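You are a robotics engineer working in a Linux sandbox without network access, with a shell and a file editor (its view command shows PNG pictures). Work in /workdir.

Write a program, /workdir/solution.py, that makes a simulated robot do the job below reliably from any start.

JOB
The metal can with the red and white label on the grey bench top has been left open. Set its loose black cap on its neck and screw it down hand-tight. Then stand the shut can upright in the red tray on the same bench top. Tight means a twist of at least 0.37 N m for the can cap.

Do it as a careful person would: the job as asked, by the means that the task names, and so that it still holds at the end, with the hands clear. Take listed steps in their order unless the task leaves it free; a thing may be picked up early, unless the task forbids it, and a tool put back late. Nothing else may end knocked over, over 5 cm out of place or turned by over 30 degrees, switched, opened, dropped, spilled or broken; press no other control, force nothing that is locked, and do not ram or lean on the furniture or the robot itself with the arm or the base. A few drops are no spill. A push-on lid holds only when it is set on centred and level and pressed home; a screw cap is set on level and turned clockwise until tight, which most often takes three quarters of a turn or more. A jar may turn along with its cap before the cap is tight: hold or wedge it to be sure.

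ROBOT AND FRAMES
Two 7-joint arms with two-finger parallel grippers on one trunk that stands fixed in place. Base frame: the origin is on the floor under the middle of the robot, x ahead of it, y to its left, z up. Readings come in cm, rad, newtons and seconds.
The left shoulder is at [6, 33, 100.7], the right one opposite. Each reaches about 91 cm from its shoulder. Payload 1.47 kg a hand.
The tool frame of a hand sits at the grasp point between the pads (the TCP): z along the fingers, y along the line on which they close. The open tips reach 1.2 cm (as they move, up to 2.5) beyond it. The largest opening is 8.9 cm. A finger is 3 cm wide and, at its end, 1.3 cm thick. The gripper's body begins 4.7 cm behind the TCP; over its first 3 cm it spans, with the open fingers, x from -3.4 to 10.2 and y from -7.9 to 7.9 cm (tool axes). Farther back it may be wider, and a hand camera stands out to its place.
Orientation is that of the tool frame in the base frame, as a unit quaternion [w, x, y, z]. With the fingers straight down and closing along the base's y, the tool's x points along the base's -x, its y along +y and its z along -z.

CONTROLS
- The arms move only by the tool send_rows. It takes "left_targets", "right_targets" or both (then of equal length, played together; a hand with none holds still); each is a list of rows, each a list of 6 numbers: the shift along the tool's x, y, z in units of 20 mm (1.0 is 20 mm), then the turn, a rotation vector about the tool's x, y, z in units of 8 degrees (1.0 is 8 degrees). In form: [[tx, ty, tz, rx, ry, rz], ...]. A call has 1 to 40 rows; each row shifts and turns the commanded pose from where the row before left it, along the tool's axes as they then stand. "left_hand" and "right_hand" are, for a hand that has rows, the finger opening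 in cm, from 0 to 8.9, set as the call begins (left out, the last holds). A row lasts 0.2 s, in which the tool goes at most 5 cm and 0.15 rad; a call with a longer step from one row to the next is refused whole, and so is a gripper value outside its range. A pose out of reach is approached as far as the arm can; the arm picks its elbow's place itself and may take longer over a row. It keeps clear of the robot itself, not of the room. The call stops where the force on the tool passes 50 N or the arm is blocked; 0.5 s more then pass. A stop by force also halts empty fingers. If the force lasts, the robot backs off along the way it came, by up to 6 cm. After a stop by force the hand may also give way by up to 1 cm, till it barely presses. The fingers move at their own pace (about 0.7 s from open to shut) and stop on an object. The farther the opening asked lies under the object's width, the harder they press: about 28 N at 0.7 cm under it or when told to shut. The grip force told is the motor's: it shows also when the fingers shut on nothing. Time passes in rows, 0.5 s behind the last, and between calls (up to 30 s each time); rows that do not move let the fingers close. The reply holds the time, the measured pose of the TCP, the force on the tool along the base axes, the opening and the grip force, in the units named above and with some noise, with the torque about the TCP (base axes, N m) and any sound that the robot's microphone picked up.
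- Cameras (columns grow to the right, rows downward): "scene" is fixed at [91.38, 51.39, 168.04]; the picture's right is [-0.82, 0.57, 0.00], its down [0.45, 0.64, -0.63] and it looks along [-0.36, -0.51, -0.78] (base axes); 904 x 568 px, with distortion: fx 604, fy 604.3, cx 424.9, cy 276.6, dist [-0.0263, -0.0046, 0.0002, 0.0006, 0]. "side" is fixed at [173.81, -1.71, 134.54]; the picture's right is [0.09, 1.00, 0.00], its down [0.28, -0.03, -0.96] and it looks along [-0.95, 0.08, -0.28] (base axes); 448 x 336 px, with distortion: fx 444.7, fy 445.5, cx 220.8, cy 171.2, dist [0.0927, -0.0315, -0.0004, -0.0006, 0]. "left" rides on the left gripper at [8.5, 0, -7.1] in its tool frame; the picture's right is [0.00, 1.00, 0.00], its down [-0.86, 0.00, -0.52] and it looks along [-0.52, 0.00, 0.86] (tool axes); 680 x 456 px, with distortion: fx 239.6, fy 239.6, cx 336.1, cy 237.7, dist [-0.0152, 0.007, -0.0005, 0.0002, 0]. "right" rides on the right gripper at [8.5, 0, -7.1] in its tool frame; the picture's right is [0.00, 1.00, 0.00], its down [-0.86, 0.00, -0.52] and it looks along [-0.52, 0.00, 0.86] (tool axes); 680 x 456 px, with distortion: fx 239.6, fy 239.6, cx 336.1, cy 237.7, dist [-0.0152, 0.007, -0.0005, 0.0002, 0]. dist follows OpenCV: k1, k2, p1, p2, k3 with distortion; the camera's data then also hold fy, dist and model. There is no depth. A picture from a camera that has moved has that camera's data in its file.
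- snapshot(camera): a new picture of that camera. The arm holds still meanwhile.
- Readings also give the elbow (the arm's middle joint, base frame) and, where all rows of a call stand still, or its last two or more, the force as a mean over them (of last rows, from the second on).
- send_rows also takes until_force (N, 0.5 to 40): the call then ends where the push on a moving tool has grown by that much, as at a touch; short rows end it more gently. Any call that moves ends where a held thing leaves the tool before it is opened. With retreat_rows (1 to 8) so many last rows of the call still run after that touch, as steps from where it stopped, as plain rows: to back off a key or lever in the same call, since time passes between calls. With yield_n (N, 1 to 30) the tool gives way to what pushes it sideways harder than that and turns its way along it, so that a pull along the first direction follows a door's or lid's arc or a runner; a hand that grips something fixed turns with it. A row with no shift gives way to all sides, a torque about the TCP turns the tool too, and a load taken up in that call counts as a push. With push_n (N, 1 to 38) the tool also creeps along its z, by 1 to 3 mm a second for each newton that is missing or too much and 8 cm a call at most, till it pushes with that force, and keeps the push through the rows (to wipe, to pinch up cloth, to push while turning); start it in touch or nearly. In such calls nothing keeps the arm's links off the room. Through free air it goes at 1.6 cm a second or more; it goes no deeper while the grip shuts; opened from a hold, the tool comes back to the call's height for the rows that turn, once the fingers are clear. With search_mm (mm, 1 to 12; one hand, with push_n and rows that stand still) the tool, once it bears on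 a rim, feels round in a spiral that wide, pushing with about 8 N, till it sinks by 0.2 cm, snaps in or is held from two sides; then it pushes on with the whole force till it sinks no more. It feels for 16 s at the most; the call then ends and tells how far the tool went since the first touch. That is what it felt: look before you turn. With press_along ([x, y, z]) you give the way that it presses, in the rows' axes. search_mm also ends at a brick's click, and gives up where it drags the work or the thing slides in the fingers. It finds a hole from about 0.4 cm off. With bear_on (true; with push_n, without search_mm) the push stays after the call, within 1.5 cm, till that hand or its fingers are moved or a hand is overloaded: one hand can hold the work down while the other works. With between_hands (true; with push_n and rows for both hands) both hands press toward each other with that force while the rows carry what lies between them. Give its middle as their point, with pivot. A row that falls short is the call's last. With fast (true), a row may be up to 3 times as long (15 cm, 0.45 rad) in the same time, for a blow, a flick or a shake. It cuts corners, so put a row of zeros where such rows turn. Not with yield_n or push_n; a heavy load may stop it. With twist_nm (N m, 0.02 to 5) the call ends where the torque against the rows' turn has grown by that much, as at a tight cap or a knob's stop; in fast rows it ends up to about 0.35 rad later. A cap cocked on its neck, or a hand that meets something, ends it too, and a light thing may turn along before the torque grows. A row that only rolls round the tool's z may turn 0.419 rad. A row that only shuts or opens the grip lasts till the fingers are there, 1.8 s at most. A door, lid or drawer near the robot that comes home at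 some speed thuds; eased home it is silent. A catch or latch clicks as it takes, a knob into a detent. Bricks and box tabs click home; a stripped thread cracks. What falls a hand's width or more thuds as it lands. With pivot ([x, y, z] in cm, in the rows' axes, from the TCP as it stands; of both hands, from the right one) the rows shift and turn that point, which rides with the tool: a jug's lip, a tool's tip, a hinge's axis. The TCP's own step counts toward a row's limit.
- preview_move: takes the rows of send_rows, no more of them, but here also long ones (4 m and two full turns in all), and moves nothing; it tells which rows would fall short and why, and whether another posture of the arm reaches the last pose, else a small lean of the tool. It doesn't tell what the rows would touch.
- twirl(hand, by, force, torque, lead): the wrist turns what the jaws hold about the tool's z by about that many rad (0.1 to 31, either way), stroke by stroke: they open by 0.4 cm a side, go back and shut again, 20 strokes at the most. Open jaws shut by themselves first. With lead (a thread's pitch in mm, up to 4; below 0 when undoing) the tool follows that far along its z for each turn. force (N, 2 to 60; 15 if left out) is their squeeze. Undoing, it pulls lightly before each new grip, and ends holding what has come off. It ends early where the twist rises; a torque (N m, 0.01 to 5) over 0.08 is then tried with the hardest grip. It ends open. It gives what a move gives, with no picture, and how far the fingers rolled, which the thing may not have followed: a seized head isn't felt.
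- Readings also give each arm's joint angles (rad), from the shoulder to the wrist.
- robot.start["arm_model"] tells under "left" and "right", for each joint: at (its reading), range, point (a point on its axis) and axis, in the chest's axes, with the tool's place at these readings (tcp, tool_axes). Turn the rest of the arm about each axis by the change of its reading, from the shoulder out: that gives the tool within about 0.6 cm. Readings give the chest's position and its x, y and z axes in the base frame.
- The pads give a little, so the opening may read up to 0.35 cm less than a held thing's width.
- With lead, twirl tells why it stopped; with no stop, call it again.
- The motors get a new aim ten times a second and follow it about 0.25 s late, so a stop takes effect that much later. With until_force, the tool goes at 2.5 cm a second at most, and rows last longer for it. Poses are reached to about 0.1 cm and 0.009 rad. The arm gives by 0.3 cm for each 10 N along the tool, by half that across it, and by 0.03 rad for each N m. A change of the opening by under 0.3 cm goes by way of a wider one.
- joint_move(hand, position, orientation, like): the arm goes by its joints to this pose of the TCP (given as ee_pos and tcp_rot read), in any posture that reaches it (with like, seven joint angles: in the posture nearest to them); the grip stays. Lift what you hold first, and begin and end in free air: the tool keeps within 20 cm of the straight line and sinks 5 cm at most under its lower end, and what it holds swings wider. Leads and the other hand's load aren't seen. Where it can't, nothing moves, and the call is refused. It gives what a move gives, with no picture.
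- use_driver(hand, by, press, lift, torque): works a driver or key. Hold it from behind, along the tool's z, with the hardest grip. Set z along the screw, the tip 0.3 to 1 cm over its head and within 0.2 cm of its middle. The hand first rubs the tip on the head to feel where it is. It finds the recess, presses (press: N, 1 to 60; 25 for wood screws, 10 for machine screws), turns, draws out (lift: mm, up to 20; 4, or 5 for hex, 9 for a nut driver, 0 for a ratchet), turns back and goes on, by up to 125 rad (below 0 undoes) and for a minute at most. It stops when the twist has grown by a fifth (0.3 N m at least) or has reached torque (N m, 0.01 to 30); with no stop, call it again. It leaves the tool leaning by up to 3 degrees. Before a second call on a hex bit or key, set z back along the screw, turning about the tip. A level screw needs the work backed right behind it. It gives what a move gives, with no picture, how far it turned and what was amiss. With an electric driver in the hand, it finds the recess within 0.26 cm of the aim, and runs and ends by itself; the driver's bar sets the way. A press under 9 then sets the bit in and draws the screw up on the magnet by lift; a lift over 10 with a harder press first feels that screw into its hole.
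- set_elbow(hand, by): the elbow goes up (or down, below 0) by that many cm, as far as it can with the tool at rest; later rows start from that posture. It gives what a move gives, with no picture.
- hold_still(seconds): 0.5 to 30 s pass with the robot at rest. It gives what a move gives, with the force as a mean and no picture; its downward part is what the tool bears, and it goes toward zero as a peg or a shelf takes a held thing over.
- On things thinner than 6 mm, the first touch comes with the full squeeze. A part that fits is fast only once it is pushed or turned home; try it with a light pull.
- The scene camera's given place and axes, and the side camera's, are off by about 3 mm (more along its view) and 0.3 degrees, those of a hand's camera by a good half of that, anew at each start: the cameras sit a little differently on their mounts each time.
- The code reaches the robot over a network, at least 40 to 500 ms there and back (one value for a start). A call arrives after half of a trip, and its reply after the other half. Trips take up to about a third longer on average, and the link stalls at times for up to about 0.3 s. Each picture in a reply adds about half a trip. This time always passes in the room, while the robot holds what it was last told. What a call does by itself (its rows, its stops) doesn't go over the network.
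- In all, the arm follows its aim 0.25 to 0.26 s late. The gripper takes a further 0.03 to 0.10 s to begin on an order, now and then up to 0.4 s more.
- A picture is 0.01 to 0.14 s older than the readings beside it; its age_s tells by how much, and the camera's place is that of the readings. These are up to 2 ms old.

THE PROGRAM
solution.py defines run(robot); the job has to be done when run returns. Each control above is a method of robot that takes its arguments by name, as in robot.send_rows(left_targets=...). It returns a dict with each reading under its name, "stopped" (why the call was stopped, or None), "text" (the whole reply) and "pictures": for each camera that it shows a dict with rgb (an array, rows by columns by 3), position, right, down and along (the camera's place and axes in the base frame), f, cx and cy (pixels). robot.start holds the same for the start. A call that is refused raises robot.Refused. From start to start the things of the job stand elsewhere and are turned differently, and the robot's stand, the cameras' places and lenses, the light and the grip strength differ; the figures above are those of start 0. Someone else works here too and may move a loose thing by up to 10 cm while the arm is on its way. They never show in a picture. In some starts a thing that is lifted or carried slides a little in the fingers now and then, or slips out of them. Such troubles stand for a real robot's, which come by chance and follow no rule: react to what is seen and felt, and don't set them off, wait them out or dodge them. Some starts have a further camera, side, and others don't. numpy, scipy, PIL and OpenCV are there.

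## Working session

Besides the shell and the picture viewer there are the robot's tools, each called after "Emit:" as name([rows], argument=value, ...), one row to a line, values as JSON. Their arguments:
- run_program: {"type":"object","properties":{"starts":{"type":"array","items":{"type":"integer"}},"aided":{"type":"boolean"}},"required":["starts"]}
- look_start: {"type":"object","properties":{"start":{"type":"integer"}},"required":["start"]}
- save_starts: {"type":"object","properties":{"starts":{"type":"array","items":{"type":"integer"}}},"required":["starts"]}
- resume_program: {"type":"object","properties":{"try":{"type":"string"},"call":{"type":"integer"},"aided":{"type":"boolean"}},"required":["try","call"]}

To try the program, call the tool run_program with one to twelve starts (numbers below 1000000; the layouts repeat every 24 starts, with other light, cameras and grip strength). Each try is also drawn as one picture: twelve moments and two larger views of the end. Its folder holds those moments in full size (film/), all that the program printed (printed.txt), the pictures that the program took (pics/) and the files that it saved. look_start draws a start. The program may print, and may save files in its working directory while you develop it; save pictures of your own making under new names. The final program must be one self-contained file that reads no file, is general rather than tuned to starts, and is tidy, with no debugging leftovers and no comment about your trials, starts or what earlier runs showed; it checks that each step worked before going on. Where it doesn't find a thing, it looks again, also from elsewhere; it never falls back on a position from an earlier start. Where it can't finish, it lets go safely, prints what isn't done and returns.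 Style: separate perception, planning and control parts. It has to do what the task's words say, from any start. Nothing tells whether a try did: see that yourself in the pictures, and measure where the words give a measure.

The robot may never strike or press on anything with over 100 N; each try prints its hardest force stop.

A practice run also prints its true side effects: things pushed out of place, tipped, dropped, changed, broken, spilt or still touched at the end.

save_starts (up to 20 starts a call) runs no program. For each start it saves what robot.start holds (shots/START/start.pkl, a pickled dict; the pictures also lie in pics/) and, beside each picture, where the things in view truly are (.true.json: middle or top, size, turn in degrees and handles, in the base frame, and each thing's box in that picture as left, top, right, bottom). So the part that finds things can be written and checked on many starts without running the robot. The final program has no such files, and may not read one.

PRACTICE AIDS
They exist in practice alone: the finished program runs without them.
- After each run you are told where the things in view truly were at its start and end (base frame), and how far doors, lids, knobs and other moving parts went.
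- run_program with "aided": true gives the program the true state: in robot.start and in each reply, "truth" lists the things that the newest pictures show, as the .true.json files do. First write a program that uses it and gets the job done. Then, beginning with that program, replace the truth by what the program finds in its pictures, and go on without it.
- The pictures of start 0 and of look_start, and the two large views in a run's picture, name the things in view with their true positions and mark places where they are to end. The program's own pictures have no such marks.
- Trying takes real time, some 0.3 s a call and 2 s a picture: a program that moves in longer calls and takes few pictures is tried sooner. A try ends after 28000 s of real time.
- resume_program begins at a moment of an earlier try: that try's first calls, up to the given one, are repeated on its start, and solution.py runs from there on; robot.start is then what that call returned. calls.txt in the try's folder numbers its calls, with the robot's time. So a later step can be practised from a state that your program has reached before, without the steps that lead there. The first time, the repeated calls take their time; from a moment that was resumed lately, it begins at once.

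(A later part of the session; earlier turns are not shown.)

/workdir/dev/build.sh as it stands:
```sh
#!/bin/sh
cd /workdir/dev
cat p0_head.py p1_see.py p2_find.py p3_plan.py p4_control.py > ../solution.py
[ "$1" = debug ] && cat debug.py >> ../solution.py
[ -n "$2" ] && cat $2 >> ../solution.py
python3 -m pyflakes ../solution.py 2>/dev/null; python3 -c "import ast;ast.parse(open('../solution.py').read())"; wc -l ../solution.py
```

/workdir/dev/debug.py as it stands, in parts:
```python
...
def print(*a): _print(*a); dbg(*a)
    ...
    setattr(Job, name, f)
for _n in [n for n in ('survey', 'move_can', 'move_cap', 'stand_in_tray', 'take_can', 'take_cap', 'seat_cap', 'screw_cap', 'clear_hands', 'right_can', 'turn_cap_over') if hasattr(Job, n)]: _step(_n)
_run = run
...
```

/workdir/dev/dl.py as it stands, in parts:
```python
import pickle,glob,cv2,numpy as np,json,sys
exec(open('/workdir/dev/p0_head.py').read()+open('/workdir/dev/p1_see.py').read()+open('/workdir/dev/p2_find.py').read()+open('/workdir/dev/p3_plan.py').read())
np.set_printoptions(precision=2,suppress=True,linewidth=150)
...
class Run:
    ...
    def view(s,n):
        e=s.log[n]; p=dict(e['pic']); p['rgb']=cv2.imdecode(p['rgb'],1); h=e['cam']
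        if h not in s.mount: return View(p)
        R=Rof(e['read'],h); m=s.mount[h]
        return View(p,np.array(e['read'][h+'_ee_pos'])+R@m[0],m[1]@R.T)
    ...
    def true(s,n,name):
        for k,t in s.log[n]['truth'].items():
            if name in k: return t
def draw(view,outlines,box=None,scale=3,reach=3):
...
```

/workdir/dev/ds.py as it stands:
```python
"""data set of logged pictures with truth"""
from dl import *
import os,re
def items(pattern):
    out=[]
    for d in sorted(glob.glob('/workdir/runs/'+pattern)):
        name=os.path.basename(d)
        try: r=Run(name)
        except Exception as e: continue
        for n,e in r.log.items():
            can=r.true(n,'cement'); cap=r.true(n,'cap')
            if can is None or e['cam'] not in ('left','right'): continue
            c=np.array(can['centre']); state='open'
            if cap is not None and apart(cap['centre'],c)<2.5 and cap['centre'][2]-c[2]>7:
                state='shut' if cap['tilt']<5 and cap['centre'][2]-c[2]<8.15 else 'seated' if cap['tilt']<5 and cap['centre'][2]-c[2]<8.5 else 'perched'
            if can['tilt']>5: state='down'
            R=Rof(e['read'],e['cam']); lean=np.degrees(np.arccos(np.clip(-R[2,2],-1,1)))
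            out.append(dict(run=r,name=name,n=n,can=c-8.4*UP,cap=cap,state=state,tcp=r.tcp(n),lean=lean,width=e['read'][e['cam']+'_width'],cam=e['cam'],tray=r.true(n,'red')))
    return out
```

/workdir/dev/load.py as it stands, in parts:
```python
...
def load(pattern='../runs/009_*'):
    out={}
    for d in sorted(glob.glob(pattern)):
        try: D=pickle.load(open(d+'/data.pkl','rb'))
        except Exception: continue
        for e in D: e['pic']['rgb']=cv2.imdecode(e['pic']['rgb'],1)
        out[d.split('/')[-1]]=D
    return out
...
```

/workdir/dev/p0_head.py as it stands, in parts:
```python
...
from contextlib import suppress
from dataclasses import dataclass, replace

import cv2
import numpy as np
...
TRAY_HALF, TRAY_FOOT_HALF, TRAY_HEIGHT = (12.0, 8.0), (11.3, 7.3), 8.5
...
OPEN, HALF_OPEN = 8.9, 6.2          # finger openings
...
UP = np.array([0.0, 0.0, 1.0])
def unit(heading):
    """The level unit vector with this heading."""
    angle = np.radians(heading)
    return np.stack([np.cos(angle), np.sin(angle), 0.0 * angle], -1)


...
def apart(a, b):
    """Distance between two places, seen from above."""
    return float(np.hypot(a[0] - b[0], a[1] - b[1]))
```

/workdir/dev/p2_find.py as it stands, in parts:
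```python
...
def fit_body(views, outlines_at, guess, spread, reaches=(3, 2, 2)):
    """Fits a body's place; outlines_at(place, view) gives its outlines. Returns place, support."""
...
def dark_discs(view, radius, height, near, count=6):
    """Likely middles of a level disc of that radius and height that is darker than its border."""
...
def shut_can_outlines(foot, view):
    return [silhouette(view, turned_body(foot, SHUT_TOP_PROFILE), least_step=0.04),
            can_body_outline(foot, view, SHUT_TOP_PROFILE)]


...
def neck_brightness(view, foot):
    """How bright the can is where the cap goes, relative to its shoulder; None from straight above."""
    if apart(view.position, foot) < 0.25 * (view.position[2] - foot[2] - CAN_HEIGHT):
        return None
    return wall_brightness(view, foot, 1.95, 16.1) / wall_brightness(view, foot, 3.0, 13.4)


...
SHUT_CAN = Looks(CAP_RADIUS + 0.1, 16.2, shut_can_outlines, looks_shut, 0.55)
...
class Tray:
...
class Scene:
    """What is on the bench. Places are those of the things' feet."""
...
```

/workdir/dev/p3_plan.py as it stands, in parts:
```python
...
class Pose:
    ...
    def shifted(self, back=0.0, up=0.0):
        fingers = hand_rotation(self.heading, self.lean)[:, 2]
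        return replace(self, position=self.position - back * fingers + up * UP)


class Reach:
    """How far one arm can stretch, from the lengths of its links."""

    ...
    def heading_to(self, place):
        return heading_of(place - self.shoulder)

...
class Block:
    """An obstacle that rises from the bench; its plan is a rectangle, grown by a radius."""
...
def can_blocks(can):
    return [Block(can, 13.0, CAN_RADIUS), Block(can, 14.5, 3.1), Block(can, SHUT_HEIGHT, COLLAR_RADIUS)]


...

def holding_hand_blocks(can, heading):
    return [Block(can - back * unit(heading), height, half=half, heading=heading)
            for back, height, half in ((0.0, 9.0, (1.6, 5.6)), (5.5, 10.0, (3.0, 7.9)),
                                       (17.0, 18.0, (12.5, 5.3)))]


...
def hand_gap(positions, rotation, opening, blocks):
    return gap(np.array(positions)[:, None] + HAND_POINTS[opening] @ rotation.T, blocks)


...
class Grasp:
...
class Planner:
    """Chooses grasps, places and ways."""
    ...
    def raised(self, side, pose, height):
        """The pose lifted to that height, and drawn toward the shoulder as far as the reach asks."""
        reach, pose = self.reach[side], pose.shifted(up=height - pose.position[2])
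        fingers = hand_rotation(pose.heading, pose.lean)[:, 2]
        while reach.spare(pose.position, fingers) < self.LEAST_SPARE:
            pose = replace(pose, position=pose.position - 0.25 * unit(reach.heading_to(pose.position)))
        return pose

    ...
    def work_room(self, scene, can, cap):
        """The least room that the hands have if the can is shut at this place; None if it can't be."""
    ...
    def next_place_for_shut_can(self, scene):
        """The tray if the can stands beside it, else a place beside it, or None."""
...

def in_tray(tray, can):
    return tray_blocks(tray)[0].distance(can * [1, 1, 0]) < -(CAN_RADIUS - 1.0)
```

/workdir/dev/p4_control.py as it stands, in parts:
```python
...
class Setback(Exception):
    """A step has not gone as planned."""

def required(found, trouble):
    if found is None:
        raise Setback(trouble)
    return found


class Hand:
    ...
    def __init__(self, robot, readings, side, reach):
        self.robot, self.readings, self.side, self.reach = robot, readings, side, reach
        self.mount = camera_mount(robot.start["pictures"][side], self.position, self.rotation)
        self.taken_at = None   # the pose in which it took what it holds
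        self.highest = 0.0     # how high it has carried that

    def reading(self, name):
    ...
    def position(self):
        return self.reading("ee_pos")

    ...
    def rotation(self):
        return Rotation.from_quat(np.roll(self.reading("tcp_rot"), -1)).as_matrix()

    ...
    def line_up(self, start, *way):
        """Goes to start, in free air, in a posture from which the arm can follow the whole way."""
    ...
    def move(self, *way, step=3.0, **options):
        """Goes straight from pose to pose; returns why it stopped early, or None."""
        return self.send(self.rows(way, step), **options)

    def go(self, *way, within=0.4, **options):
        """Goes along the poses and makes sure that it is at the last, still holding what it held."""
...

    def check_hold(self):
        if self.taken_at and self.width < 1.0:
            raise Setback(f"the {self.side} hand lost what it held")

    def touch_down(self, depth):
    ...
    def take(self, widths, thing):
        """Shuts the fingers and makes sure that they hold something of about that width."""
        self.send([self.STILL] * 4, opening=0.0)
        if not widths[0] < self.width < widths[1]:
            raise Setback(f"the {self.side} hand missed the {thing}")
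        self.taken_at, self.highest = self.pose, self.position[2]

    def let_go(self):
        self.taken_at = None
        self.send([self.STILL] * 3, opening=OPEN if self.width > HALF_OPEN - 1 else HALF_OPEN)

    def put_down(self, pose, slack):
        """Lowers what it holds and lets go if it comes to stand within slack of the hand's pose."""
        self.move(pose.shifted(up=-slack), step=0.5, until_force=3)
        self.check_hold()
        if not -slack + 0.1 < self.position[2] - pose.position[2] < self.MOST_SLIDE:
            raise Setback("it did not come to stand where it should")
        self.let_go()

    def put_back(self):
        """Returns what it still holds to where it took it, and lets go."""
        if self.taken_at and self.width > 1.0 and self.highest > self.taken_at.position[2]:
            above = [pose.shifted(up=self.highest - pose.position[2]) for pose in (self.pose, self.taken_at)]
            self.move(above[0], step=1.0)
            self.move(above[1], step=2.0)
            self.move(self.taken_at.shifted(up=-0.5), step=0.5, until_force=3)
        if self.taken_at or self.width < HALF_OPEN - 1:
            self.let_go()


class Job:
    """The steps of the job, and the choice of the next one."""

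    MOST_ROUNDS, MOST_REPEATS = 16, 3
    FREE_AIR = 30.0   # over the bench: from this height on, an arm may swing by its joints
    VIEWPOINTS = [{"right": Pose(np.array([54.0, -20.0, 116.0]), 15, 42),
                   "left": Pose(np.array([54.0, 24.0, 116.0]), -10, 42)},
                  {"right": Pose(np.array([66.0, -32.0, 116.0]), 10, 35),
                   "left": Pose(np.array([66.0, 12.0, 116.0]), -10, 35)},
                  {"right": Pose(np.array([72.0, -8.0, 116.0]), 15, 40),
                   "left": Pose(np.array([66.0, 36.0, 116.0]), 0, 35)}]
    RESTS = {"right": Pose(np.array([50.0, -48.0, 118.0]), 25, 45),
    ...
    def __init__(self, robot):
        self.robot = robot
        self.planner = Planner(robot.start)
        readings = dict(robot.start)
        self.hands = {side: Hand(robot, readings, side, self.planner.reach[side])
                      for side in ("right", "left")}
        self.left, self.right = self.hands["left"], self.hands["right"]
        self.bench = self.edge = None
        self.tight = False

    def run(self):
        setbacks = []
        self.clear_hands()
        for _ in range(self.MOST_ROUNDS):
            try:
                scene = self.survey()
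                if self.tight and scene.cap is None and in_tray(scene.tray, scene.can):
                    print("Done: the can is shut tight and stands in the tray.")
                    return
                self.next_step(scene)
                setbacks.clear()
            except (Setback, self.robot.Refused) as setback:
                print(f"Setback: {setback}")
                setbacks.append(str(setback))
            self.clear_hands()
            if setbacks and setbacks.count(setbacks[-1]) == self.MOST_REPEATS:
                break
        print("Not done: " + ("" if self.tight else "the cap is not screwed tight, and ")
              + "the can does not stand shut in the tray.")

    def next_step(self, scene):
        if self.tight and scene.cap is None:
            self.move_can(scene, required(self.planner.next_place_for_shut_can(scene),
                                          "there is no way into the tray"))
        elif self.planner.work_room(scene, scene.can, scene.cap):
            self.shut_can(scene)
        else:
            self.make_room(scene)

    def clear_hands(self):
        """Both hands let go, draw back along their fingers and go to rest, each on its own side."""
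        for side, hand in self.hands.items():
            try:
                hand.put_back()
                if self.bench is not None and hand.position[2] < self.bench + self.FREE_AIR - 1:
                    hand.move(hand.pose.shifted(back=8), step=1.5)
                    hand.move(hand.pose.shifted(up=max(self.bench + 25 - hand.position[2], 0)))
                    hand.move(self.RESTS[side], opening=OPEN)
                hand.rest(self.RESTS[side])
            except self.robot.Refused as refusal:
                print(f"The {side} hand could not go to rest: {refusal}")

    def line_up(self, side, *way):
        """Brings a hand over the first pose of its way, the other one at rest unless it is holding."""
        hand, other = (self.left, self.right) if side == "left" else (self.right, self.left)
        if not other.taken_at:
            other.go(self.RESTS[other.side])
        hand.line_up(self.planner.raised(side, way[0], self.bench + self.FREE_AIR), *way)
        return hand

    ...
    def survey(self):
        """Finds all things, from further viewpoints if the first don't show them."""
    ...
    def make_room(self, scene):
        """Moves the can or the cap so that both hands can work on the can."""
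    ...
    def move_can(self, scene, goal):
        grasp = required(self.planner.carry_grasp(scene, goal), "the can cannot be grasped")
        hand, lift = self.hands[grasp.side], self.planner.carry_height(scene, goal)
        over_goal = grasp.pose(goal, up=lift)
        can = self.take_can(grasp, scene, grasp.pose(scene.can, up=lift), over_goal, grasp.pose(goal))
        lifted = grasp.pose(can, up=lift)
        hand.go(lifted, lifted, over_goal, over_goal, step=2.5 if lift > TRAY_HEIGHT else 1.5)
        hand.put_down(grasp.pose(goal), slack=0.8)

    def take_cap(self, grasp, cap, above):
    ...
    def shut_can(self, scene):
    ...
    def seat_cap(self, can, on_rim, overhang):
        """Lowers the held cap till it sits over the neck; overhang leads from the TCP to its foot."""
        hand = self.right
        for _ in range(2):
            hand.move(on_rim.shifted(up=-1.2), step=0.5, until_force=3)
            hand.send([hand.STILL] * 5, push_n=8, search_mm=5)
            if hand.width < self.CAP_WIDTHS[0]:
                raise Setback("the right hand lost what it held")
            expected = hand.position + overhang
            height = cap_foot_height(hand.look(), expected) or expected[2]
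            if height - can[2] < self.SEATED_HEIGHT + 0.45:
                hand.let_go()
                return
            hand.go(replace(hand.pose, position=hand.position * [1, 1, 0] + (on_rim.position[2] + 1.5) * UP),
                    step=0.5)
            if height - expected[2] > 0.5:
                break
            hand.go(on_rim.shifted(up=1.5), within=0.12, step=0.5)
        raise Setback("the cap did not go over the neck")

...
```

```bash
cd /workdir/dev; python3 - <<'EOF'
s=open('p3_plan.py').read()
s=s.replace('''def holding_hand_blocks(''','''def wall_blocks(tray):
    return [Block(tray.centre + (TRAY_HALF[turn % 2] - 0.5) * unit(tray.heading + 90 * turn), TRAY_HEIGHT,
                  half=(0.5, TRAY_HALF[1 - turn % 2]), heading=tray.heading + 90 * turn) for turn in range(4)]


def holding_hand_blocks(''')
s=s.replace('''

def in_tray(tray, can):''','''
    def tray_grasp(self, scene, home):
        """A grasp of a wall with which a hand can draw the tray home, and where it leads; or None."""
        tray, scored = scene.tray, []
        blocks, turn = wall_blocks(tray) + can_blocks(scene.can), tray_turn(tray, home)
        for wall, (side, reach) in product(wall_blocks(tray), self.reach.items()):
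            for share, lean in product((-1, 0, 1), (0, 15, 30)):
                spot = wall.centre + share * (wall.half[1] - 4.5) * unit(wall.heading + 90)
                goal = home.centre + Rotation.from_euler("z", turn, degrees=True).apply(spot - tray.centre)
                askew = (wall.heading - reach.heading_to(spot)) % 180 - 90
                grasp = Grasp(side, reach.heading_to(spot) + askew, lean, TRAY_HEIGHT - 0.3)
                way = [grasp.position(spot, back) for back in (0, 4, 8, 12)]
                spare = min(reach.spare(place + up * UP, grasp.rotation[:, 2])
                            for place in (way[0], grasp.position(goal)) for up in (0, 8))
                if spare > self.LEAST_SPARE + 1:
                    grasp.room = min(hand_gap(way, grasp.rotation, HALF_OPEN, blocks), 2.0)
                    score = grasp.room + 0.1 * min(spare, 10) - 0.02 * (abs(askew) + lean + spot[0])
                    scored.append((score, grasp, spot, replace(grasp, heading=grasp.heading + turn).pose(goal)))
        best = max((entry for entry in scored if entry[1].room > 0.8), key=lambda entry: entry[0], default=None)
        return best and best[1:]


def tray_turn(tray, home):
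    """By how much the tray has to turn to stand as it did at home."""
    return (home.heading - tray.heading + 90) % 180 - 90


def in_tray(tray, can):''')
open('p3_plan.py','w').write(s)

s=open('p0_head.py').read()
s=s.replace("from dataclasses import dataclass, replace\n","from dataclasses import dataclass, replace\nfrom itertools import product\n")
open('p0_head.py','w').write(s)

s=open('p4_control.py').read()
s=s.replace('''def required(found''','''class Slip(Setback):
    """A held thing has slid far in the fingers, or out of them."""


def required(found''')
s=s.replace('''        self.highest = 0.0     # how high it has carried that
''','''        self.taken_width = 0.0  # the opening then
        self.highest = 0.0     # how high it has carried that
''')
s=s.replace('''    def check_hold(self):
        if self.taken_at and self.width < 1.0:
            raise Setback(f"the {self.side} hand lost what it held")
''','''    def has_slipped(self):
        return self.taken_at is not None and self.width < self.taken_width - 0.6

    def check_hold(self):
        if self.has_slipped():
            raise Slip(f"what the {self.side} hand held has slipped")
''')
s=s.replace("self.taken_at, self.highest = self.pose, self.position[2]","self.taken_at, self.taken_width, self.highest = self.pose, self.width, self.position[2]")
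a=s.index("    def put_back(self)"); b=s.index("class Job")
s=s[:a]+'''    def put_back(self):
        """Sets down what it still holds and lets go: where it took it, or close by if it hangs low."""
        if self.taken_at and self.width > 1.0 and self.highest > self.taken_at.position[2]:
            goal, distance = self.taken_at, apart(self.position, self.taken_at.position)
            if self.has_slipped() and distance > 3:
                aside = (self.position - goal.position) * [1, 1, 0] * (1 - 3 / distance)
                goal = replace(goal, position=goal.position + aside)
            self.move(self.pose.at_height(self.highest), step=1.0)
            self.move(goal.at_height(self.highest), step=2.0)
            self.move(goal.shifted(up=-0.5), step=0.5, until_force=3)
        if self.taken_at or self.width < HALF_OPEN - 1:
            self.let_go()


'''+s[b:]
a=s.index("        self.tight = False\n\n    def run"); b=s.index("    def clear_hands")
s=s[:a]+'''        self.tight = False
        self.tray_home = None   # where the tray stood before a slipping can may have pushed it
        self.undone = "the cap is not screwed tight and the can is not in the tray"

    def run(self):
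        setbacks = []
        self.clear_hands()
        for _ in range(self.MOST_ROUNDS):
            try:
                if not self.next_step(self.survey()):
                    print("Done: the can is shut tight and stands in the tray.")
                    return
                setbacks.clear()
            except (Setback, self.robot.Refused) as setback:
                print(f"Setback: {setback}")
                if not isinstance(setback, Slip):
                    setbacks.append(str(setback))
            self.clear_hands()
            if setbacks and setbacks.count(setbacks[-1]) == self.MOST_REPEATS:
                break
        print(f"Not done: {self.undone}.")

    def next_step(self, scene):
        """Takes the step that the scene calls for; tells if there was one."""
        home = self.tray_home or scene.tray
        if scene.cap is not None or not self.tight:
            self.undone = "the cap is not screwed tight and the can is not in the tray"
            if self.planner.work_room(scene, scene.can, scene.cap):
                self.shut_can(scene)
            else:
                self.make_room(scene)
        elif not in_tray(scene.tray, scene.can):
            self.undone = "the can is shut tight, but it does not stand in the tray"
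            self.move_can(scene, required(self.planner.next_place_for_shut_can(scene),
                                          "there is no way into the tray"))
        elif apart(scene.tray.centre, home.centre) > 3 or abs(tray_turn(scene.tray, home)) > 18:
            self.undone = "the shut can stands in the tray, but the tray is not back in its place"
            self.move_tray(scene, home)
        else:
            return False
        return True

'''+s[b:]
s=s.replace('''        lifted = grasp.pose(can, up=lift)
        hand.go(lifted, lifted, over_goal, over_goal, step=2.5 if lift > TRAY_HEIGHT else 1.5)
        hand.put_down(grasp.pose(goal), slack=0.8)
''','''        try:
            for pose in (grasp.pose(can, up=lift), over_goal):
                hand.go(pose, within=0.7, step=2.5 if lift > TRAY_HEIGHT else 1.5)
            hand.put_down(grasp.pose(goal), slack=0.8)
        except Slip:
            self.tray_home = self.tray_home or scene.tray
            raise

    def move_tray(self, scene, home):
        """Draws the tray over the bench by one of its walls."""
        grasp, spot, goal = required(self.planner.tray_grasp(scene, home), "the tray cannot be grasped")
        hand = self.line_up(grasp.side, grasp.pose(spot, back=12), grasp.pose(spot), goal)
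        hand.go(grasp.pose(spot, back=12), grasp.pose(spot, back=4), opening=HALF_OPEN, step=2.0)
        hand.go(grasp.pose(spot), step=0.5, until_force=4)
        hand.take((-1.0, 1.5), "tray")
        hand.go(goal, step=0.5, until_force=10)
        hand.let_go()
''')
s=s.replace('''            if hand.width < self.CAP_WIDTHS[0]:
                raise Setback("the right hand lost what it held")
''','''            hand.check_hold()
''')
s=s.replace('''            hand.go(replace(hand.pose, position=hand.position * [1, 1, 0] + (on_rim.position[2] + 1.5) * UP),
                    step=0.5)
''','''            hand.go(hand.pose.at_height(on_rim.position[2] + 1.5), step=0.5)
''')
s=s.replace("MOST_ROUNDS, MOST_REPEATS = 16, 3","MOST_ROUNDS, MOST_REPEATS = 20, 3")
open('p4_control.py','w').write(s)
s=open('p3_plan.py').read()
s=s.replace('''        return replace(self, position=self.position - back * fingers + up * UP)
''','''        return replace(self, position=self.position - back * fingers + up * UP)

    def at_height(self, height):
        return self.shifted(up=height - self.position[2])
''')
s=s.replace("self.reach[side], pose.shifted(up=height - pose.position[2])","self.reach[side], pose.at_height(height)")
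open('p3_plan.py','w').write(s)
s=open('debug.py').read()
s=s.replace("'move_cap', 'stand_in_tray'","'move_cap', 'move_tray'")
open('debug.py','w').write(s)
EOF
cat > t_tray.py <<'EOF'
from dl import *
rng=np.random.default_rng(0)
for i,s,edge,tc,ty,can,cap in pickle.load(open('layouts.pkl','rb')):
    P=Planner(s); home=Tray(tc,ty); o=f'{i} {tc[:2].round()} {ty:.0f}: '
    for k in range(3):
        t=Tray(tc+rng.uniform(4,15)*unit(rng.uniform(40,110)),ty+rng.uniform(-30,30)); sc=Scene(80,edge,t,t.centre+rng.normal(0,.4,3)*[1,1,0])
        r=P.tray_grasp(sc,home)
        o+='NONE | ' if r is None else f'{r[0].side[0]} h{r[0].heading:.0f} l{r[0].lean} r{r[0].room:.1f} {(r[1]-t.centre)[:2].round()} | '
    print(o)
EOF
python3 t_tray.py
```

```text
0 [73. 27.] 119: l h1 l15 r1.3 [-4. 11.] | l h32 l30 r1.1 [-9.  8.] | l h-47 l15 r1.4 [-11.   0.] | 
1 [65. 38.] -22: l h40 l15 r1.7 [-10.   7.] | l h8 l15 r1.2 [-6. -8.] | l h46 l15 r1.3 [-11.   5.] | 
2 [71. 28.] -109: l h7 l15 r1.7 [-5. 11.] | l h-26 l15 r1.3 [-8. -9.] | l h-2 l15 r0.8 [ -4. -11.] | 
3 [68. 29.] -89: l h-2 l15 r1.6 [-3. 12.] | l h-24 l15 r1.0 [-8. -9.] | l h-7 l30 r1.0 [ -5. -11.] | 
4 [71. 23.] -43: l h-43 l15 r1.6 [-11.  -0.] | l h-28 l15 r1.7 [-10.  -3.] | l h-30 l15 r1.7 [-10.  -3.] | 
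5 [72. 38.] 77: l h48 l15 r1.7 [-11.  -1.] | l h10 l15 r1.4 [-6. 11.] | l h63 l15 r1.5 [-10.  -3.] | 
6 [66. 33.] 35: l h42 l15 r1.7 [-11.   1.] | l h-29 l0 r1.3 [ -3. -12.] | l h-27 l15 r1.4 [-8. -9.] | 
7 [71. 38.] -15: l h-38 l15 r1.6 [-11.  -1.] | l h-28 l15 r1.7 [-10.  -3.] | l h-12 l15 r0.8 [-9. -6.] | 
8 [73. 28.] 116: l h-1 l15 r1.3 [-3. 12.] | l h1 l15 r1.0 [-4. 11.] | l h-42 l15 r1.7 [-11.  -1.] | 
9 [74. 30.] -21: l h-4 l15 r1.4 [-8. -7.] | l h-30 l15 r1.7 [-10.  -3.] | l h-11 l15 r1.7 [-9. -6.] | 
10 [70.  6.] 8: l h-14 l15 r1.7 [-6.  9.] | r h12 l15 r1.7 [-6. -9.] | l h-53 l15 r1.5 [-11.  -4.] | 
11 [70. 23.] 70: l h-31 l15 r1.0 [-9. -8.] | l h8 l15 r1.4 [-5. 11.] | l h-45 l15 r1.4 [-11.  -6.] | 
12 [71. 47.] -54: l h-29 l15 r1.6 [-10.  -3.] | l h36 l30 r1.1 [-10.   7.] | l h36 l15 r1.1 [-10.   7.] | 
13 [73. 30.] 80: l h-11 l15 r1.4 [-1. 12.] | l h9 l15 r1.5 [-5. 11.] | l h-17 l15 r1.7 [ -7. -10.] | 
14 [67. 31.] -78: l h35 l15 r1.6 [-9.  7.] | l h30 l30 r1.0 [-9.  8.] | l h6 l15 r1.4 [ -2. -12.] | 
15 [72. 40.] 15: l h34 l0 r1.5 [-10.   2.] | l h15 l15 r1.7 [-9.  5.] | l h3 l15 r1.4 [-7. -8.] | 
16 [74. 34.] 67: l h-24 l15 r1.1 [-8. -9.] | l h-12 l15 r1.0 [ -6. -11.] | l h-19 l15 r1.6 [ -7. -10.] | 
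17 [72. 20.] -90: l h-20 l15 r1.2 [ -7. -10.] | l h14 l15 r1.2 [-6. 10.] | l h24 l15 r0.9 [-8.  9.] | 
18 [71. 30.] 23: l h15 l15 r1.1 [-9.  5.] | l h3 l15 r1.7 [-8.  7.] | l h-6 l15 r1.7 [-8. -7.] | 
19 [74. 11.] -151: l h14 l15 r1.2 [-9.  5.] | l h34 l15 r1.5 [-10.   2.] | l h13 l15 r1.5 [-9.  6.] | 
20 [68. 32.] -152: l h-1 l15 r1.7 [-8. -7.] | l h22 l15 r1.3 [-10.   4.] | l h19 l15 r1.7 [-10.   5.] | 
21 [71. 19.] 69: l h-41 l15 r1.5 [-10.  -6.] | l h-10 l15 r0.9 [ -5. -11.] | l h50 l15 r1.3 [-11.  -1.] | 
22 [81. 11.] -102: l h14 l30 r1.1 [-6. 10.] | l h8 l30 r1.1 [-5. 11.] | l h-8 l30 r1.0 [-2. 12.] | 
23 [71.  8.] -2: l h-11 l15 r1.7 [-6.  9.] | l h0 l15 r1.7 [-8.  7.] | l h5 l15 r1.7 [-8.  7.] | 
```

```bash
cd /workdir/dev; cat > exp15.py <<'EOF'
def experiment(spy):
    job=Job(spy); real=job.move_can
    def move_can(scene,goal):
        real(scene,goal)
        if in_tray(scene.tray,goal):
            job.tray_home=Tray(scene.tray.centre+np.array([-1.,-12,0]),scene.tray.heading+25); print('fake home',job.tray_home)
    job.move_can=move_can; job.run()
EOF
./build.sh debug exp15.py
```

```text
1356 ../solution.py
```

Emit:
run_program(starts=[41,22,1], aided=true)

```text
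start 41: the program ran to its end; ended at 489 s after 233 calls; force stops 0; side effects: red tray was pushed out of place; picture: runs/026_start41/film.png
truly, at the start (base frame, cm): empty cement can middle [78.4, -8.7, 88.4], turned -73.0 degrees; red parts tray middle [72.4, 19.6, 84.2], turned -90.0 degrees; can cap middle [67.0, -20.0, 80.8], turned -90.0 degrees
truly, at the end (base frame, cm): empty cement can middle [71.0, 7.5, 88.8], turned -48.0 degrees; red parts tray middle [71.4, 7.6, 84.2], turned -65.0 degrees; can cap middle [71.0, 7.5, 96.7], turned 32.0 degrees
truly, parts that move: left out button slides from 0 (shut) to 4 (open) mm: -0 at the start, -0 to -0 on the way, -0 at the end; enabling button slides from 0 (shut) to 4 (open) mm: -0 at the start, -0 to -0 on the way, -0 at the end; mode switch turns from 0 (shut) to 60 (open) degrees: 0 at the start, 0 to 0 on the way, 0 at the end
The cap is tightened to 0.64 N m.
Setback: what the left hand held has slipped
fake home Tray(centre=array([71.36,  7.68, 79.85]), heading=np.float64(115.44922946781533))
Done: the can is shut tight and stands in the tray.

start 22: the program ran to its end; ended at 586 s after 318 calls; force stops 0; side effects: red tray was pushed out of place; picture: runs/026_start22/film.png
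truly, at the start (base frame, cm): empty cement can middle [78.1, -7.9, 88.4], turned -88.0 degrees; red parts tray middle [80.8, 11.0, 84.2], turned -102.0 degrees
truly, at the end (base frame, cm): empty cement can middle [80.0, 0.3, 88.8], turned -64.0 degrees; red parts tray middle [80.0, 0.4, 84.2], turned -80.0 degrees; can cap middle [80.0, 0.3, 96.8], turned 31.0 degrees
truly, parts that move: left out button slides from 0 (shut) to 4 (open) mm: -0 at the start, -0 to -0 on the way, -0 at the end; right out button slides from 0 (shut) to 4 (open) mm: -0 at the start, -0 to -0 on the way, -0 at the end; left in button slides from 0 (shut) to 4 (open) mm: -0 at the start, -0 to -0 on the way, -0 at the end; right in button slides from 0 (shut) to 4 (open) mm: -0 at the start, -0 to -0 on the way, -0 at the end; reset button slides from 0 (shut) to 4 (open) mm: -0 at the start, -0 to -0 on the way, -0 at the end; stop mushroom slides from 0 (shut) to 6 (open) mm: 0 at the start, 0 to 0 on the way, 0 at the end; enabling button slides from 0 (shut) to 4 (open) mm: -0 at the start, -0 to -0 on the way, -0 at the end; mode switch turns from 0 (shut) to 60 (open) degrees: 0 at the start, 0 to 0 on the way, 0 at the end
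The cap is tightened to 0.64 N m.
fake home Tray(centre=array([79.72, -0.79, 79.97]), heading=np.float64(103.10102925436443))
Setback: the left hand did not get through: stopped in row 28 (left hand): the force on the tool changed by as much as was asked; the commanded pose now lies on the row's line, as far along as the tool got
Done: the can is shut tight and stands in the tray.

start 1: the program ran to its end; ended at 377 s after 160 calls; force stops 0; side effects: red tray was pushed out of place; picture: runs/026_start1/film.png
truly, at the start (base frame, cm): empty cement can middle [58.4, -11.5, 88.4], turned -2.0 degrees; red parts tray middle [65.3, 37.9, 84.2], turned -22.0 degrees
truly, at the end (base frame, cm): empty cement can middle [64.5, 25.9, 88.8], turned 15.0 degrees; red parts tray middle [64.4, 26.0, 84.2], turned 3.0 degrees; can cap middle [64.5, 25.9, 96.8], turned 25.0 degrees; enabling button middle [88.8, 52.5, 85.2], slid to -0.0 (shut 0.0, open 0.4); sponge middle [89.0, 29.5, 81.6]; mode switch middle [88.8, 58.8, 85.4], turned to 0.0 degrees (shut 0.0, open 60.0)
truly, parts that move: left out button slides from 0 (shut) to 4 (open) mm: -0 at the start, -0 to -0 on the way, -0 at the end; enabling button slides from 0 (shut) to 4 (open) mm: -0 at the start, -0 to -0 on the way, -0 at the end; mode switch turns from 0 (shut) to 60 (open) degrees: 0 at the start, 0 to 0 on the way, 0 at the end
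The cap is tightened to 0.62 N m.
fake home Tray(centre=array([64.44, 25.84, 80.14]), heading=np.float64(183.09051499325548))
Setback: could not find the can, its cap or the tray
Done: the can is shut tight and stands in the tray.
```

```bash
cd /workdir/runs; for s in 41 22 1; do echo "--- $s"; grep -A22 "== move_tray" 026_start$s/log.txt | grep -v "find_\|snap\|refine\|joint\|set_e\|can cap" | sed 's/ q=.*ez=[0-9]*//' | cut -c1-170; done; grep -B32 "could not find" 026_start1/log.txt | cut -c1-200 | grep -v "send_"; grep "^==\|^Set" 026_start22/log.txt | tr '\n' ' ' | cut -c1-1500
```

```text
--- 41
== move_tray
  #206 [447] r send_ 16  p=[ 49.98 -48.22 118.1 ] F=[0. 0. 0.] Tz=-0.03 w=8.87  
  #207 [449] l send_ 3  p=[ 62.67  30.79 110.14] F=[-0. -1. -0.] Tz=0.03 w=8.89  
      preview every row is in reach
  #208 [452] l send_ 11 {'left_hand': 6.2} p=[66.78 31.22 91.13] F=[-1.  0. -1.] Tz=0.03 w=6.21  
  #209 [453] l send_ 1 {'left_hand': 6.2} p=[66.83 31.14 91.59] F=[-0.  0. -1.] Tz=0.0 w=6.21  
  #210 [455] l send_ 9 {'until_force': 4} p=[68.9  30.87 88.11] F=[ 2. -0. -1.] Tz=-0.01 w=6.21  
  #211 [458] l send_ 4 {'left_hand': 0.0} p=[68.91 30.93 88.19] F=[1. 2. 2.] Tz=0.0 w=0.5  
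        TRUE ment can [72.0, 19.5, 88.8] 0 -73.0
        TRUE rts tray [72.4, 19.3, 84.3] 0 -90.0
  #212 [464] l send_ 31 {'until_force': 10} p=[63.38 16.82 88.11] F=[-1.  4.  8.] Tz=-0.02 w=0.56  
        TRUE ment can [71.0, 7.6, 88.8] 0 -49.0
        TRUE rts tray [71.4, 7.6, 84.2] 0 -65.0
  #213 [467] l send_ 3 {'left_hand': 6.2} p=[63.36 16.78 88.11] F=[-0.  0.  0.] Tz=0.03 w=6.21  
== clear_hands
  #216 [472] l send_ 6  p=[59.6  14.89 94.64] F=[0. 0. 0.] Tz=0.0 w=6.21  
  #217 [473] l send_ 4  p=[ 59.61  14.82 105.  ] F=[0. 0. 0.] Tz=0.0 w=6.21  
  #218 [477] l send_ 13 {'left_hand': 8.9} p=[ 50.39  48.27 117.93] F=[ 1. -0.  1.] Tz=0.01 w=8.86  
--- 22
== move_tray
  #290 [551] r send_ 8  p=[ 49.97 -47.64 118.12] F=[-0.  0.  0.] Tz=-0.01 w=8.87  
  #291 [553] l send_ 6  p=[ 73.65  24.73 109.87] F=[-0.  0.  1.] Tz=0.03 w=8.85  
      preview every row is in reach
  #292 [556] l send_ 11 {'left_hand': 6.2} p=[77.73 23.82 91.76] F=[ 0. -1.  0.] Tz=0.01 w=6.19  
  #293 [558] l send_ 9 {'until_force': 4} p=[79.72 23.36 88.33] F=[0. 0. 0.] Tz=0.01 w=6.19  
  #294 [560] l send_ 4 {'left_hand': 0.0} p=[79.72 23.33 88.41] F=[1. 0. 2.] Tz=0.13 w=0.48  
  #295 [567] l send_ 30 {'until_force': 10} p=[74.48 11.21 88.38] F=[-0. -0.  1.] Tz=-0.02 w=0.52 stopped in row 28 (left hand): the force on the tool changed by as much 
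        TRUE ment can [80.0, 0.2, 88.8] 0 -64.0
        TRUE rts tray [80.0, 0.3, 84.3] 0 -80.0
Setback: the left hand did not get through: stopped in row 28 (left hand): the force on the tool changed by as much as was asked; the commanded pose now lies on the row's
== clear_hands
  #298 [571] l send_ 3 {'left_hand': 6.2} p=[74.58 11.28 88.3 ] F=[ 0. -1. -0.] Tz=-0.02 w=6.15  
  #299 [573] l send_ 6  p=[70.55 10.5  95.19] F=[0. 0. 0.] Tz=0.0 w=6.15  
  #300 [574] l send_ 4  p=[ 70.44  10.33 104.92] F=[-1.  0. -0.] Tz=0.03 w=6.15  
  #301 [578] l send_ 15 {'left_hand': 8.9} p=[ 50.31  48.04 118.31] F=[-0.  1.  0.] Tz=-0.01 w=8.83  
== survey
  #304 [583] r send_ 10  p=[ 54.22 -19.92 115.91] F=[ 0. -1. -0.] Tz=0.03 w=8.87  
--- 1
== move_tray
  #114 [281] r send_ 8  p=[ 50.06 -47.93 117.8 ] F=[-0. -1. -0.] Tz=-0.01 w=8.87  
  #115 [284] l send_ 9  p=[ 52.84  34.74 109.95] F=[ 0. -0. -0.] Tz=0.03 w=8.89  
      preview every row is in reach
  #116 [287] l send_ 10 {'left_hand': 6.2} p=[54.71 34.06 92.24] F=[1. 0. 0.] Tz=0.02 w=6.19  
  #117 [289] l send_ 9 {'until_force': 4} p=[55.6  33.64 88.32] F=[-1.  1. -1.] Tz=-0.04 w=6.19  
  #118 [292] l send_ 4 {'left_hand': 0.0} p=[55.64 33.67 88.43] F=[ 2. -0.  3.] Tz=-0.05 w=0.48  
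        TRUE ment can [65.4, 37.9, 88.8] 0 -10.0
        TRUE rts tray [65.4, 38.1, 84.3] 0 -22.0
  #119 [299] l send_ 32 {'until_force': 10} p=[57.52 18.   88.55] F=[-0.  1.  2.] Tz=-0.07 w=0.55  
        TRUE ment can [64.5, 26.1, 88.9] 1 16.0
        TRUE rts tray [64.4, 26.1, 84.4] 1 4.0
  #120 [300] l send_ 3 {'left_hand': 6.2} p=[57.47 17.96 88.45] F=[-0.  0.  0.] Tz=0.0 w=6.18  
        TRUE ment can [64.5, 25.9, 88.8] 0 15.0
        TRUE rts tray [64.4, 26.0, 84.2] 0 3.0
== clear_hands
  #123 [306] l send_ 6  p=[55.38 17.98 96.17] F=[-1. -1.  1.] Tz=0.01 w=6.18  
  #124 [307] l send_ 3  p=[ 55.58  17.83 105.08] F=[ 0.  0. -0.] Tz=0.01 w=6.18  
  #121 [302] r joint 0  p=[ 50.   -48.05 117.99] F=[-0.  0.  0.] Tz=0.01 w=8.87 q=[-2.2  1.   2.2  2.1 -0.6  1.  -0.3] ez=118  
  #122 [304] r set_e 0 {'by': np.float64(-14.060000000000002)} p=[ 50.02 -47.95 118.1 ] F=[-0.  1. -0.] Tz=-0.01 w=8.87 q=[-1.7  1.6  2.4  2.  -1.1  1.5  0. ] ez=105  
  #126 [312] l joint 0  p=[ 49.99  48.04 117.97] F=[0. 0. 0.] Tz=0.01 w=8.9 q=[-2.2  1.   2.2  2.1 -0.5  1.  -0.3] ez=118  
  #127 [314] l set_e 0 {'by': np.float64(-14.150000000000006)} p=[ 50.03  48.05 118.06] F=[ 0. -1.  1.] Tz=0.02 w=8.9 q=[-1.7  1.6  2.4  2.  -1.2  1.6  0. ] ez=104  
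== survey
  #130 snap right
  #131 snap left
      find_tray -> Tray(centre=array([64.41, 26.06, 80.08]), heading=np.float64(3.130718167821388)) (0.3s)
      find_thing -> None (1.0s)
      find_thing -> None (0.8s)
      read_scene -> None (2.0s)
  #134 snap right
  #135 snap left
      find_tray -> Tray(centre=array([64.47, 26.06, 80.08]), heading=np.float64(3.218353717593294)) (0.4s)
      find_thing -> None (2.1s)
      find_thing -> None (2.1s)
      read_scene -> None (4.5s)
  #138 snap right
  #139 snap left
      find_tray -> Tray(centre=array([64.48, 26.04, 80.12]), heading=np.float64(3.087787180106367)) (0.4s)
      find_thing -> None (2.8s)
      find_thing -> None (2.6s)
      read_scene -> None (5.8s)
Setback: could not find the can, its cap or the tray
== clear_hands == survey == move_cap == take_cap == clear_hands == survey == move_can == take_can == clear_hands == survey == move_can == take_can == clear_hands == survey == move_can == take_can == clear_hands == survey == move_can == take_can == clear_hands == survey == move_can == take_can == clear_hands == survey == take_can == take_cap == seat_cap == screw_cap == clear_hands == survey == move_can == take_can == clear_hands == survey == move_can == take_can == clear_hands == survey == move_tray Setback: the left hand did not get through: stopped in row 28 (left hand): the force on the tool changed by as much as was asked; the commanded pose now lies on the row's line, as far along as the tool got == clear_hands == survey 
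```

```bash
cd /workdir/runs; grep "read_scene\|^== move" 026_start22/log.txt | sed 's/np.float64//g; s/array//g' | cut -c1-260 | head -20; grep -c "== move_can" 02[25]_*/log.txt | tr '\n' ' '
```

```text
      read_scene -> Scene(bench=(80.00667881371534), edge=65.25, tray=Tray(centre=([80.72, 11.16, 80.01]), heading=(78.14827021218251)), can=([78.09, -7.77, 80.01]), cap=([ 77.07, -24.86,  80.01])) (2.2s)
== move_cap
      read_scene -> Scene(bench=(80.00667881371534), edge=65.25, tray=Tray(centre=([80.71, 11.33, 80.01]), heading=(78.47447417392995)), can=([78.13, -7.63, 80.01]), cap=([ 73.53, -42.53,  80.01])) (2.1s)
== move_can
      read_scene -> None (2.1s)
      read_scene -> Scene(bench=(80.00667881371534), edge=65.25, tray=Tray(centre=([80.74, 11.3 , 80.04]), heading=(78.13247361502462)), can=([ 71.39, -26.89,  80.01]), cap=([ 73.39, -42.68,  80.01])) (3.7s)
== move_can
      read_scene -> None (2.1s)
      read_scene -> Scene(bench=(80.00667881371534), edge=65.25, tray=Tray(centre=([80.75, 11.25, 80.03]), heading=(78.03668604249651)), can=([ 71.58, -26.77,  80.01]), cap=([ 73.4 , -42.74,  80.01])) (3.8s)
== move_can
      read_scene -> None (2.0s)
      read_scene -> Scene(bench=(80.00667881371534), edge=65.25, tray=Tray(centre=([80.69, 11.32, 80.06]), heading=(78.12905017070128)), can=([ 71.6 , -26.83,  80.01]), cap=([ 73.35, -42.64,  80.01])) (3.7s)
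== move_can
      read_scene -> None (2.1s)
      read_scene -> Scene(bench=(80.00667881371534), edge=65.25, tray=Tray(centre=([80.73, 11.23, 80.06]), heading=(77.95238968555618)), can=([ 71.6 , -26.65,  80.01]), cap=([ 73.37, -42.75,  80.01])) (3.8s)
== move_can
      read_scene -> None (2.1s)
      read_scene -> Scene(bench=(80.00667881371534), edge=65.25, tray=Tray(centre=([80.71, 11.35, 80.03]), heading=(78.067070543809)), can=([ 71.41, -26.7 ,  80.01]), cap=([ 73.42, -42.67,  80.01])) (3.9s)
      read_scene -> None (2.1s)
      read_scene -> Scene(bench=(80.00667881371534), edge=65.25, tray=Tray(centre=([80.76, 11.24, 80.06]), heading=(77.93742424150444)), can=([ 71.52, -26.66,  80.01]), cap=None) (4.0s)
022_start11/log.txt:3 022_start12/log.txt:4 022_start14/log.txt:3 022_start15/log.txt:3 022_start16/log.txt:3 022_start17/log.txt:5 022_start18/log.txt:3 022_start19/log.txt:4 022_start20/log.txt:5 022_start21/log.txt:5 022_start23/log.txt:2 022_start3/log.txt:3 025_start30/log.txt:3 025_start32/log.txt:3 025_start35/log.txt:4 025_start36/log.txt:3 025_start37/log.txt:3 025_start39/log.txt:3 025_start40/log.txt:3 025_start41/log.txt:7 025_start42/log.txt:3 025_start44/log.txt:3 025_start45/log.txt:3 025_start46/log.txt:3 
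```

```bash
cd /workdir/dev; cat t_survey.py; cat > v8.py <<'EOF'
from dl import *
r=Run('026_start1'); ims=[]
for n in (130,131,134,135,138,139):
    v=r.view(n); c=np.array(r.true(n,'cement')['centre'])-8.4*UP
    d=dark_discs(v,SHUT_CAN.disc_radius,80.08+SHUT_CAN.disc_height,None)
    print(n,[round(apart(x,c),1) for x in d])
    foot,support=fit_body([v],shut_can_outlines,c*[1,1,0]+80.08*UP,[1,1,.01],(4,3,2)); print('   ',foot-c,support,neck_brightness(v,foot))
    ims.append(draw(v,shut_can_outlines(foot,v),box=(c+9*UP,70),scale=3))
cv2.imwrite('../pics/z.png',np.vstack([np.hstack(ims[:3]),np.hstack(ims[3:])]))
EOF
python3 v8.py
```

```text
from ds import *
import collections,time
from multiprocessing import Pool
VP=[((54,-20),(54,24)),((66,-32),(66,12)),((72,-8),(66,36))]
def work(name):
    I={i['n']:i for i in items(name)}; out=[]; cnt=collections.Counter()
    for n,i in I.items():
        j=I.get(n+1)
        if not j or i['cam']!='right' or j['cam']!='left' or i['tcp'][2]<112 or j['tcp'][2]<112: continue
        k=[k for k,(a,b) in enumerate(VP) if apart(a,i['tcp'])<1 and apart(b,j['tcp'])<1]
        if not k: continue
        key=(k[0],j['state'],tuple(np.round(j['can']/3)),j['cap'] and tuple(np.round(np.array(j['cap']['centre'])/3))); cnt[key]+=1
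        if cnt[key]>1: continue
        V=[i['run'].view(n),i['run'].view(n+1)]; c=j['can']; o=f"{name} {n} vp{k[0]} {j['state']:7} can {c.round()} "
        for nm,L,t in (('O',OPEN_CAN,c),('S',SHUT_CAN,c),('C',LOOSE_CAP,j['cap'] and np.array(j['cap']['centre']))):
            S=[list(sightings(v,L,80,None)) for v in V]; f=find_thing(V,L,80) if all(S) else None
            o+=f"| {nm} "+'/'.join(','.join(f"{s:.2f}"+('' if t is not None and apart(p,t)<1.5 else '!') for p,s in row) or '-' for row in S)+(f" e={apart(f,t):.2f} " if f is not None and t is not None else ' FOUND ' if f is not None else ' ')
        out.append(o)
    return out
if __name__=='__main__':
    names=[os.path.basename(d) for p in sys.argv[1:] for d in sorted(glob.glob('/workdir/runs/'+p))]
    with Pool(2) as p:
        for o in p.imap(work,names): print('\n'.join(o))
130 [0.8, 20.0, 74.7, 35.2, 59.5, 75.1]
    [ 0.26  0.85 -0.32] [[0.93 0.41]] 0.17430069238357407
131 [0.1, 37.5, 34.7, 14.5, 25.2, 48.4]
    [ 0.24  0.07 -0.32] [[0.98 0.92]] 0.483596346246399
134 [50.9, 31.4, 44.4, 15.4, 71.6, 77.1]
    [ 0.28 -0.44 -0.32] [[0.   0.25]] 0.9176009734720061
135 [22.4, 11.8, 27.6, 37.3, 39.4, 53.6]
    [ 0.01  0.25 -0.32] [[0.27 0.55]] 0.3308293620000019
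138 [0.6, 1.9, 33.7, 27.0, 20.6, 28.7]
    [-0.11  0.69 -0.32] [[1.   0.68]] 0.1835966530161283
139 [38.5, 43.0, 13.8, 28.5, 12.0, 30.1]
    [-0.11 -0.33 -0.32] [[0.75 0.86]] 0.43450448214238185
```

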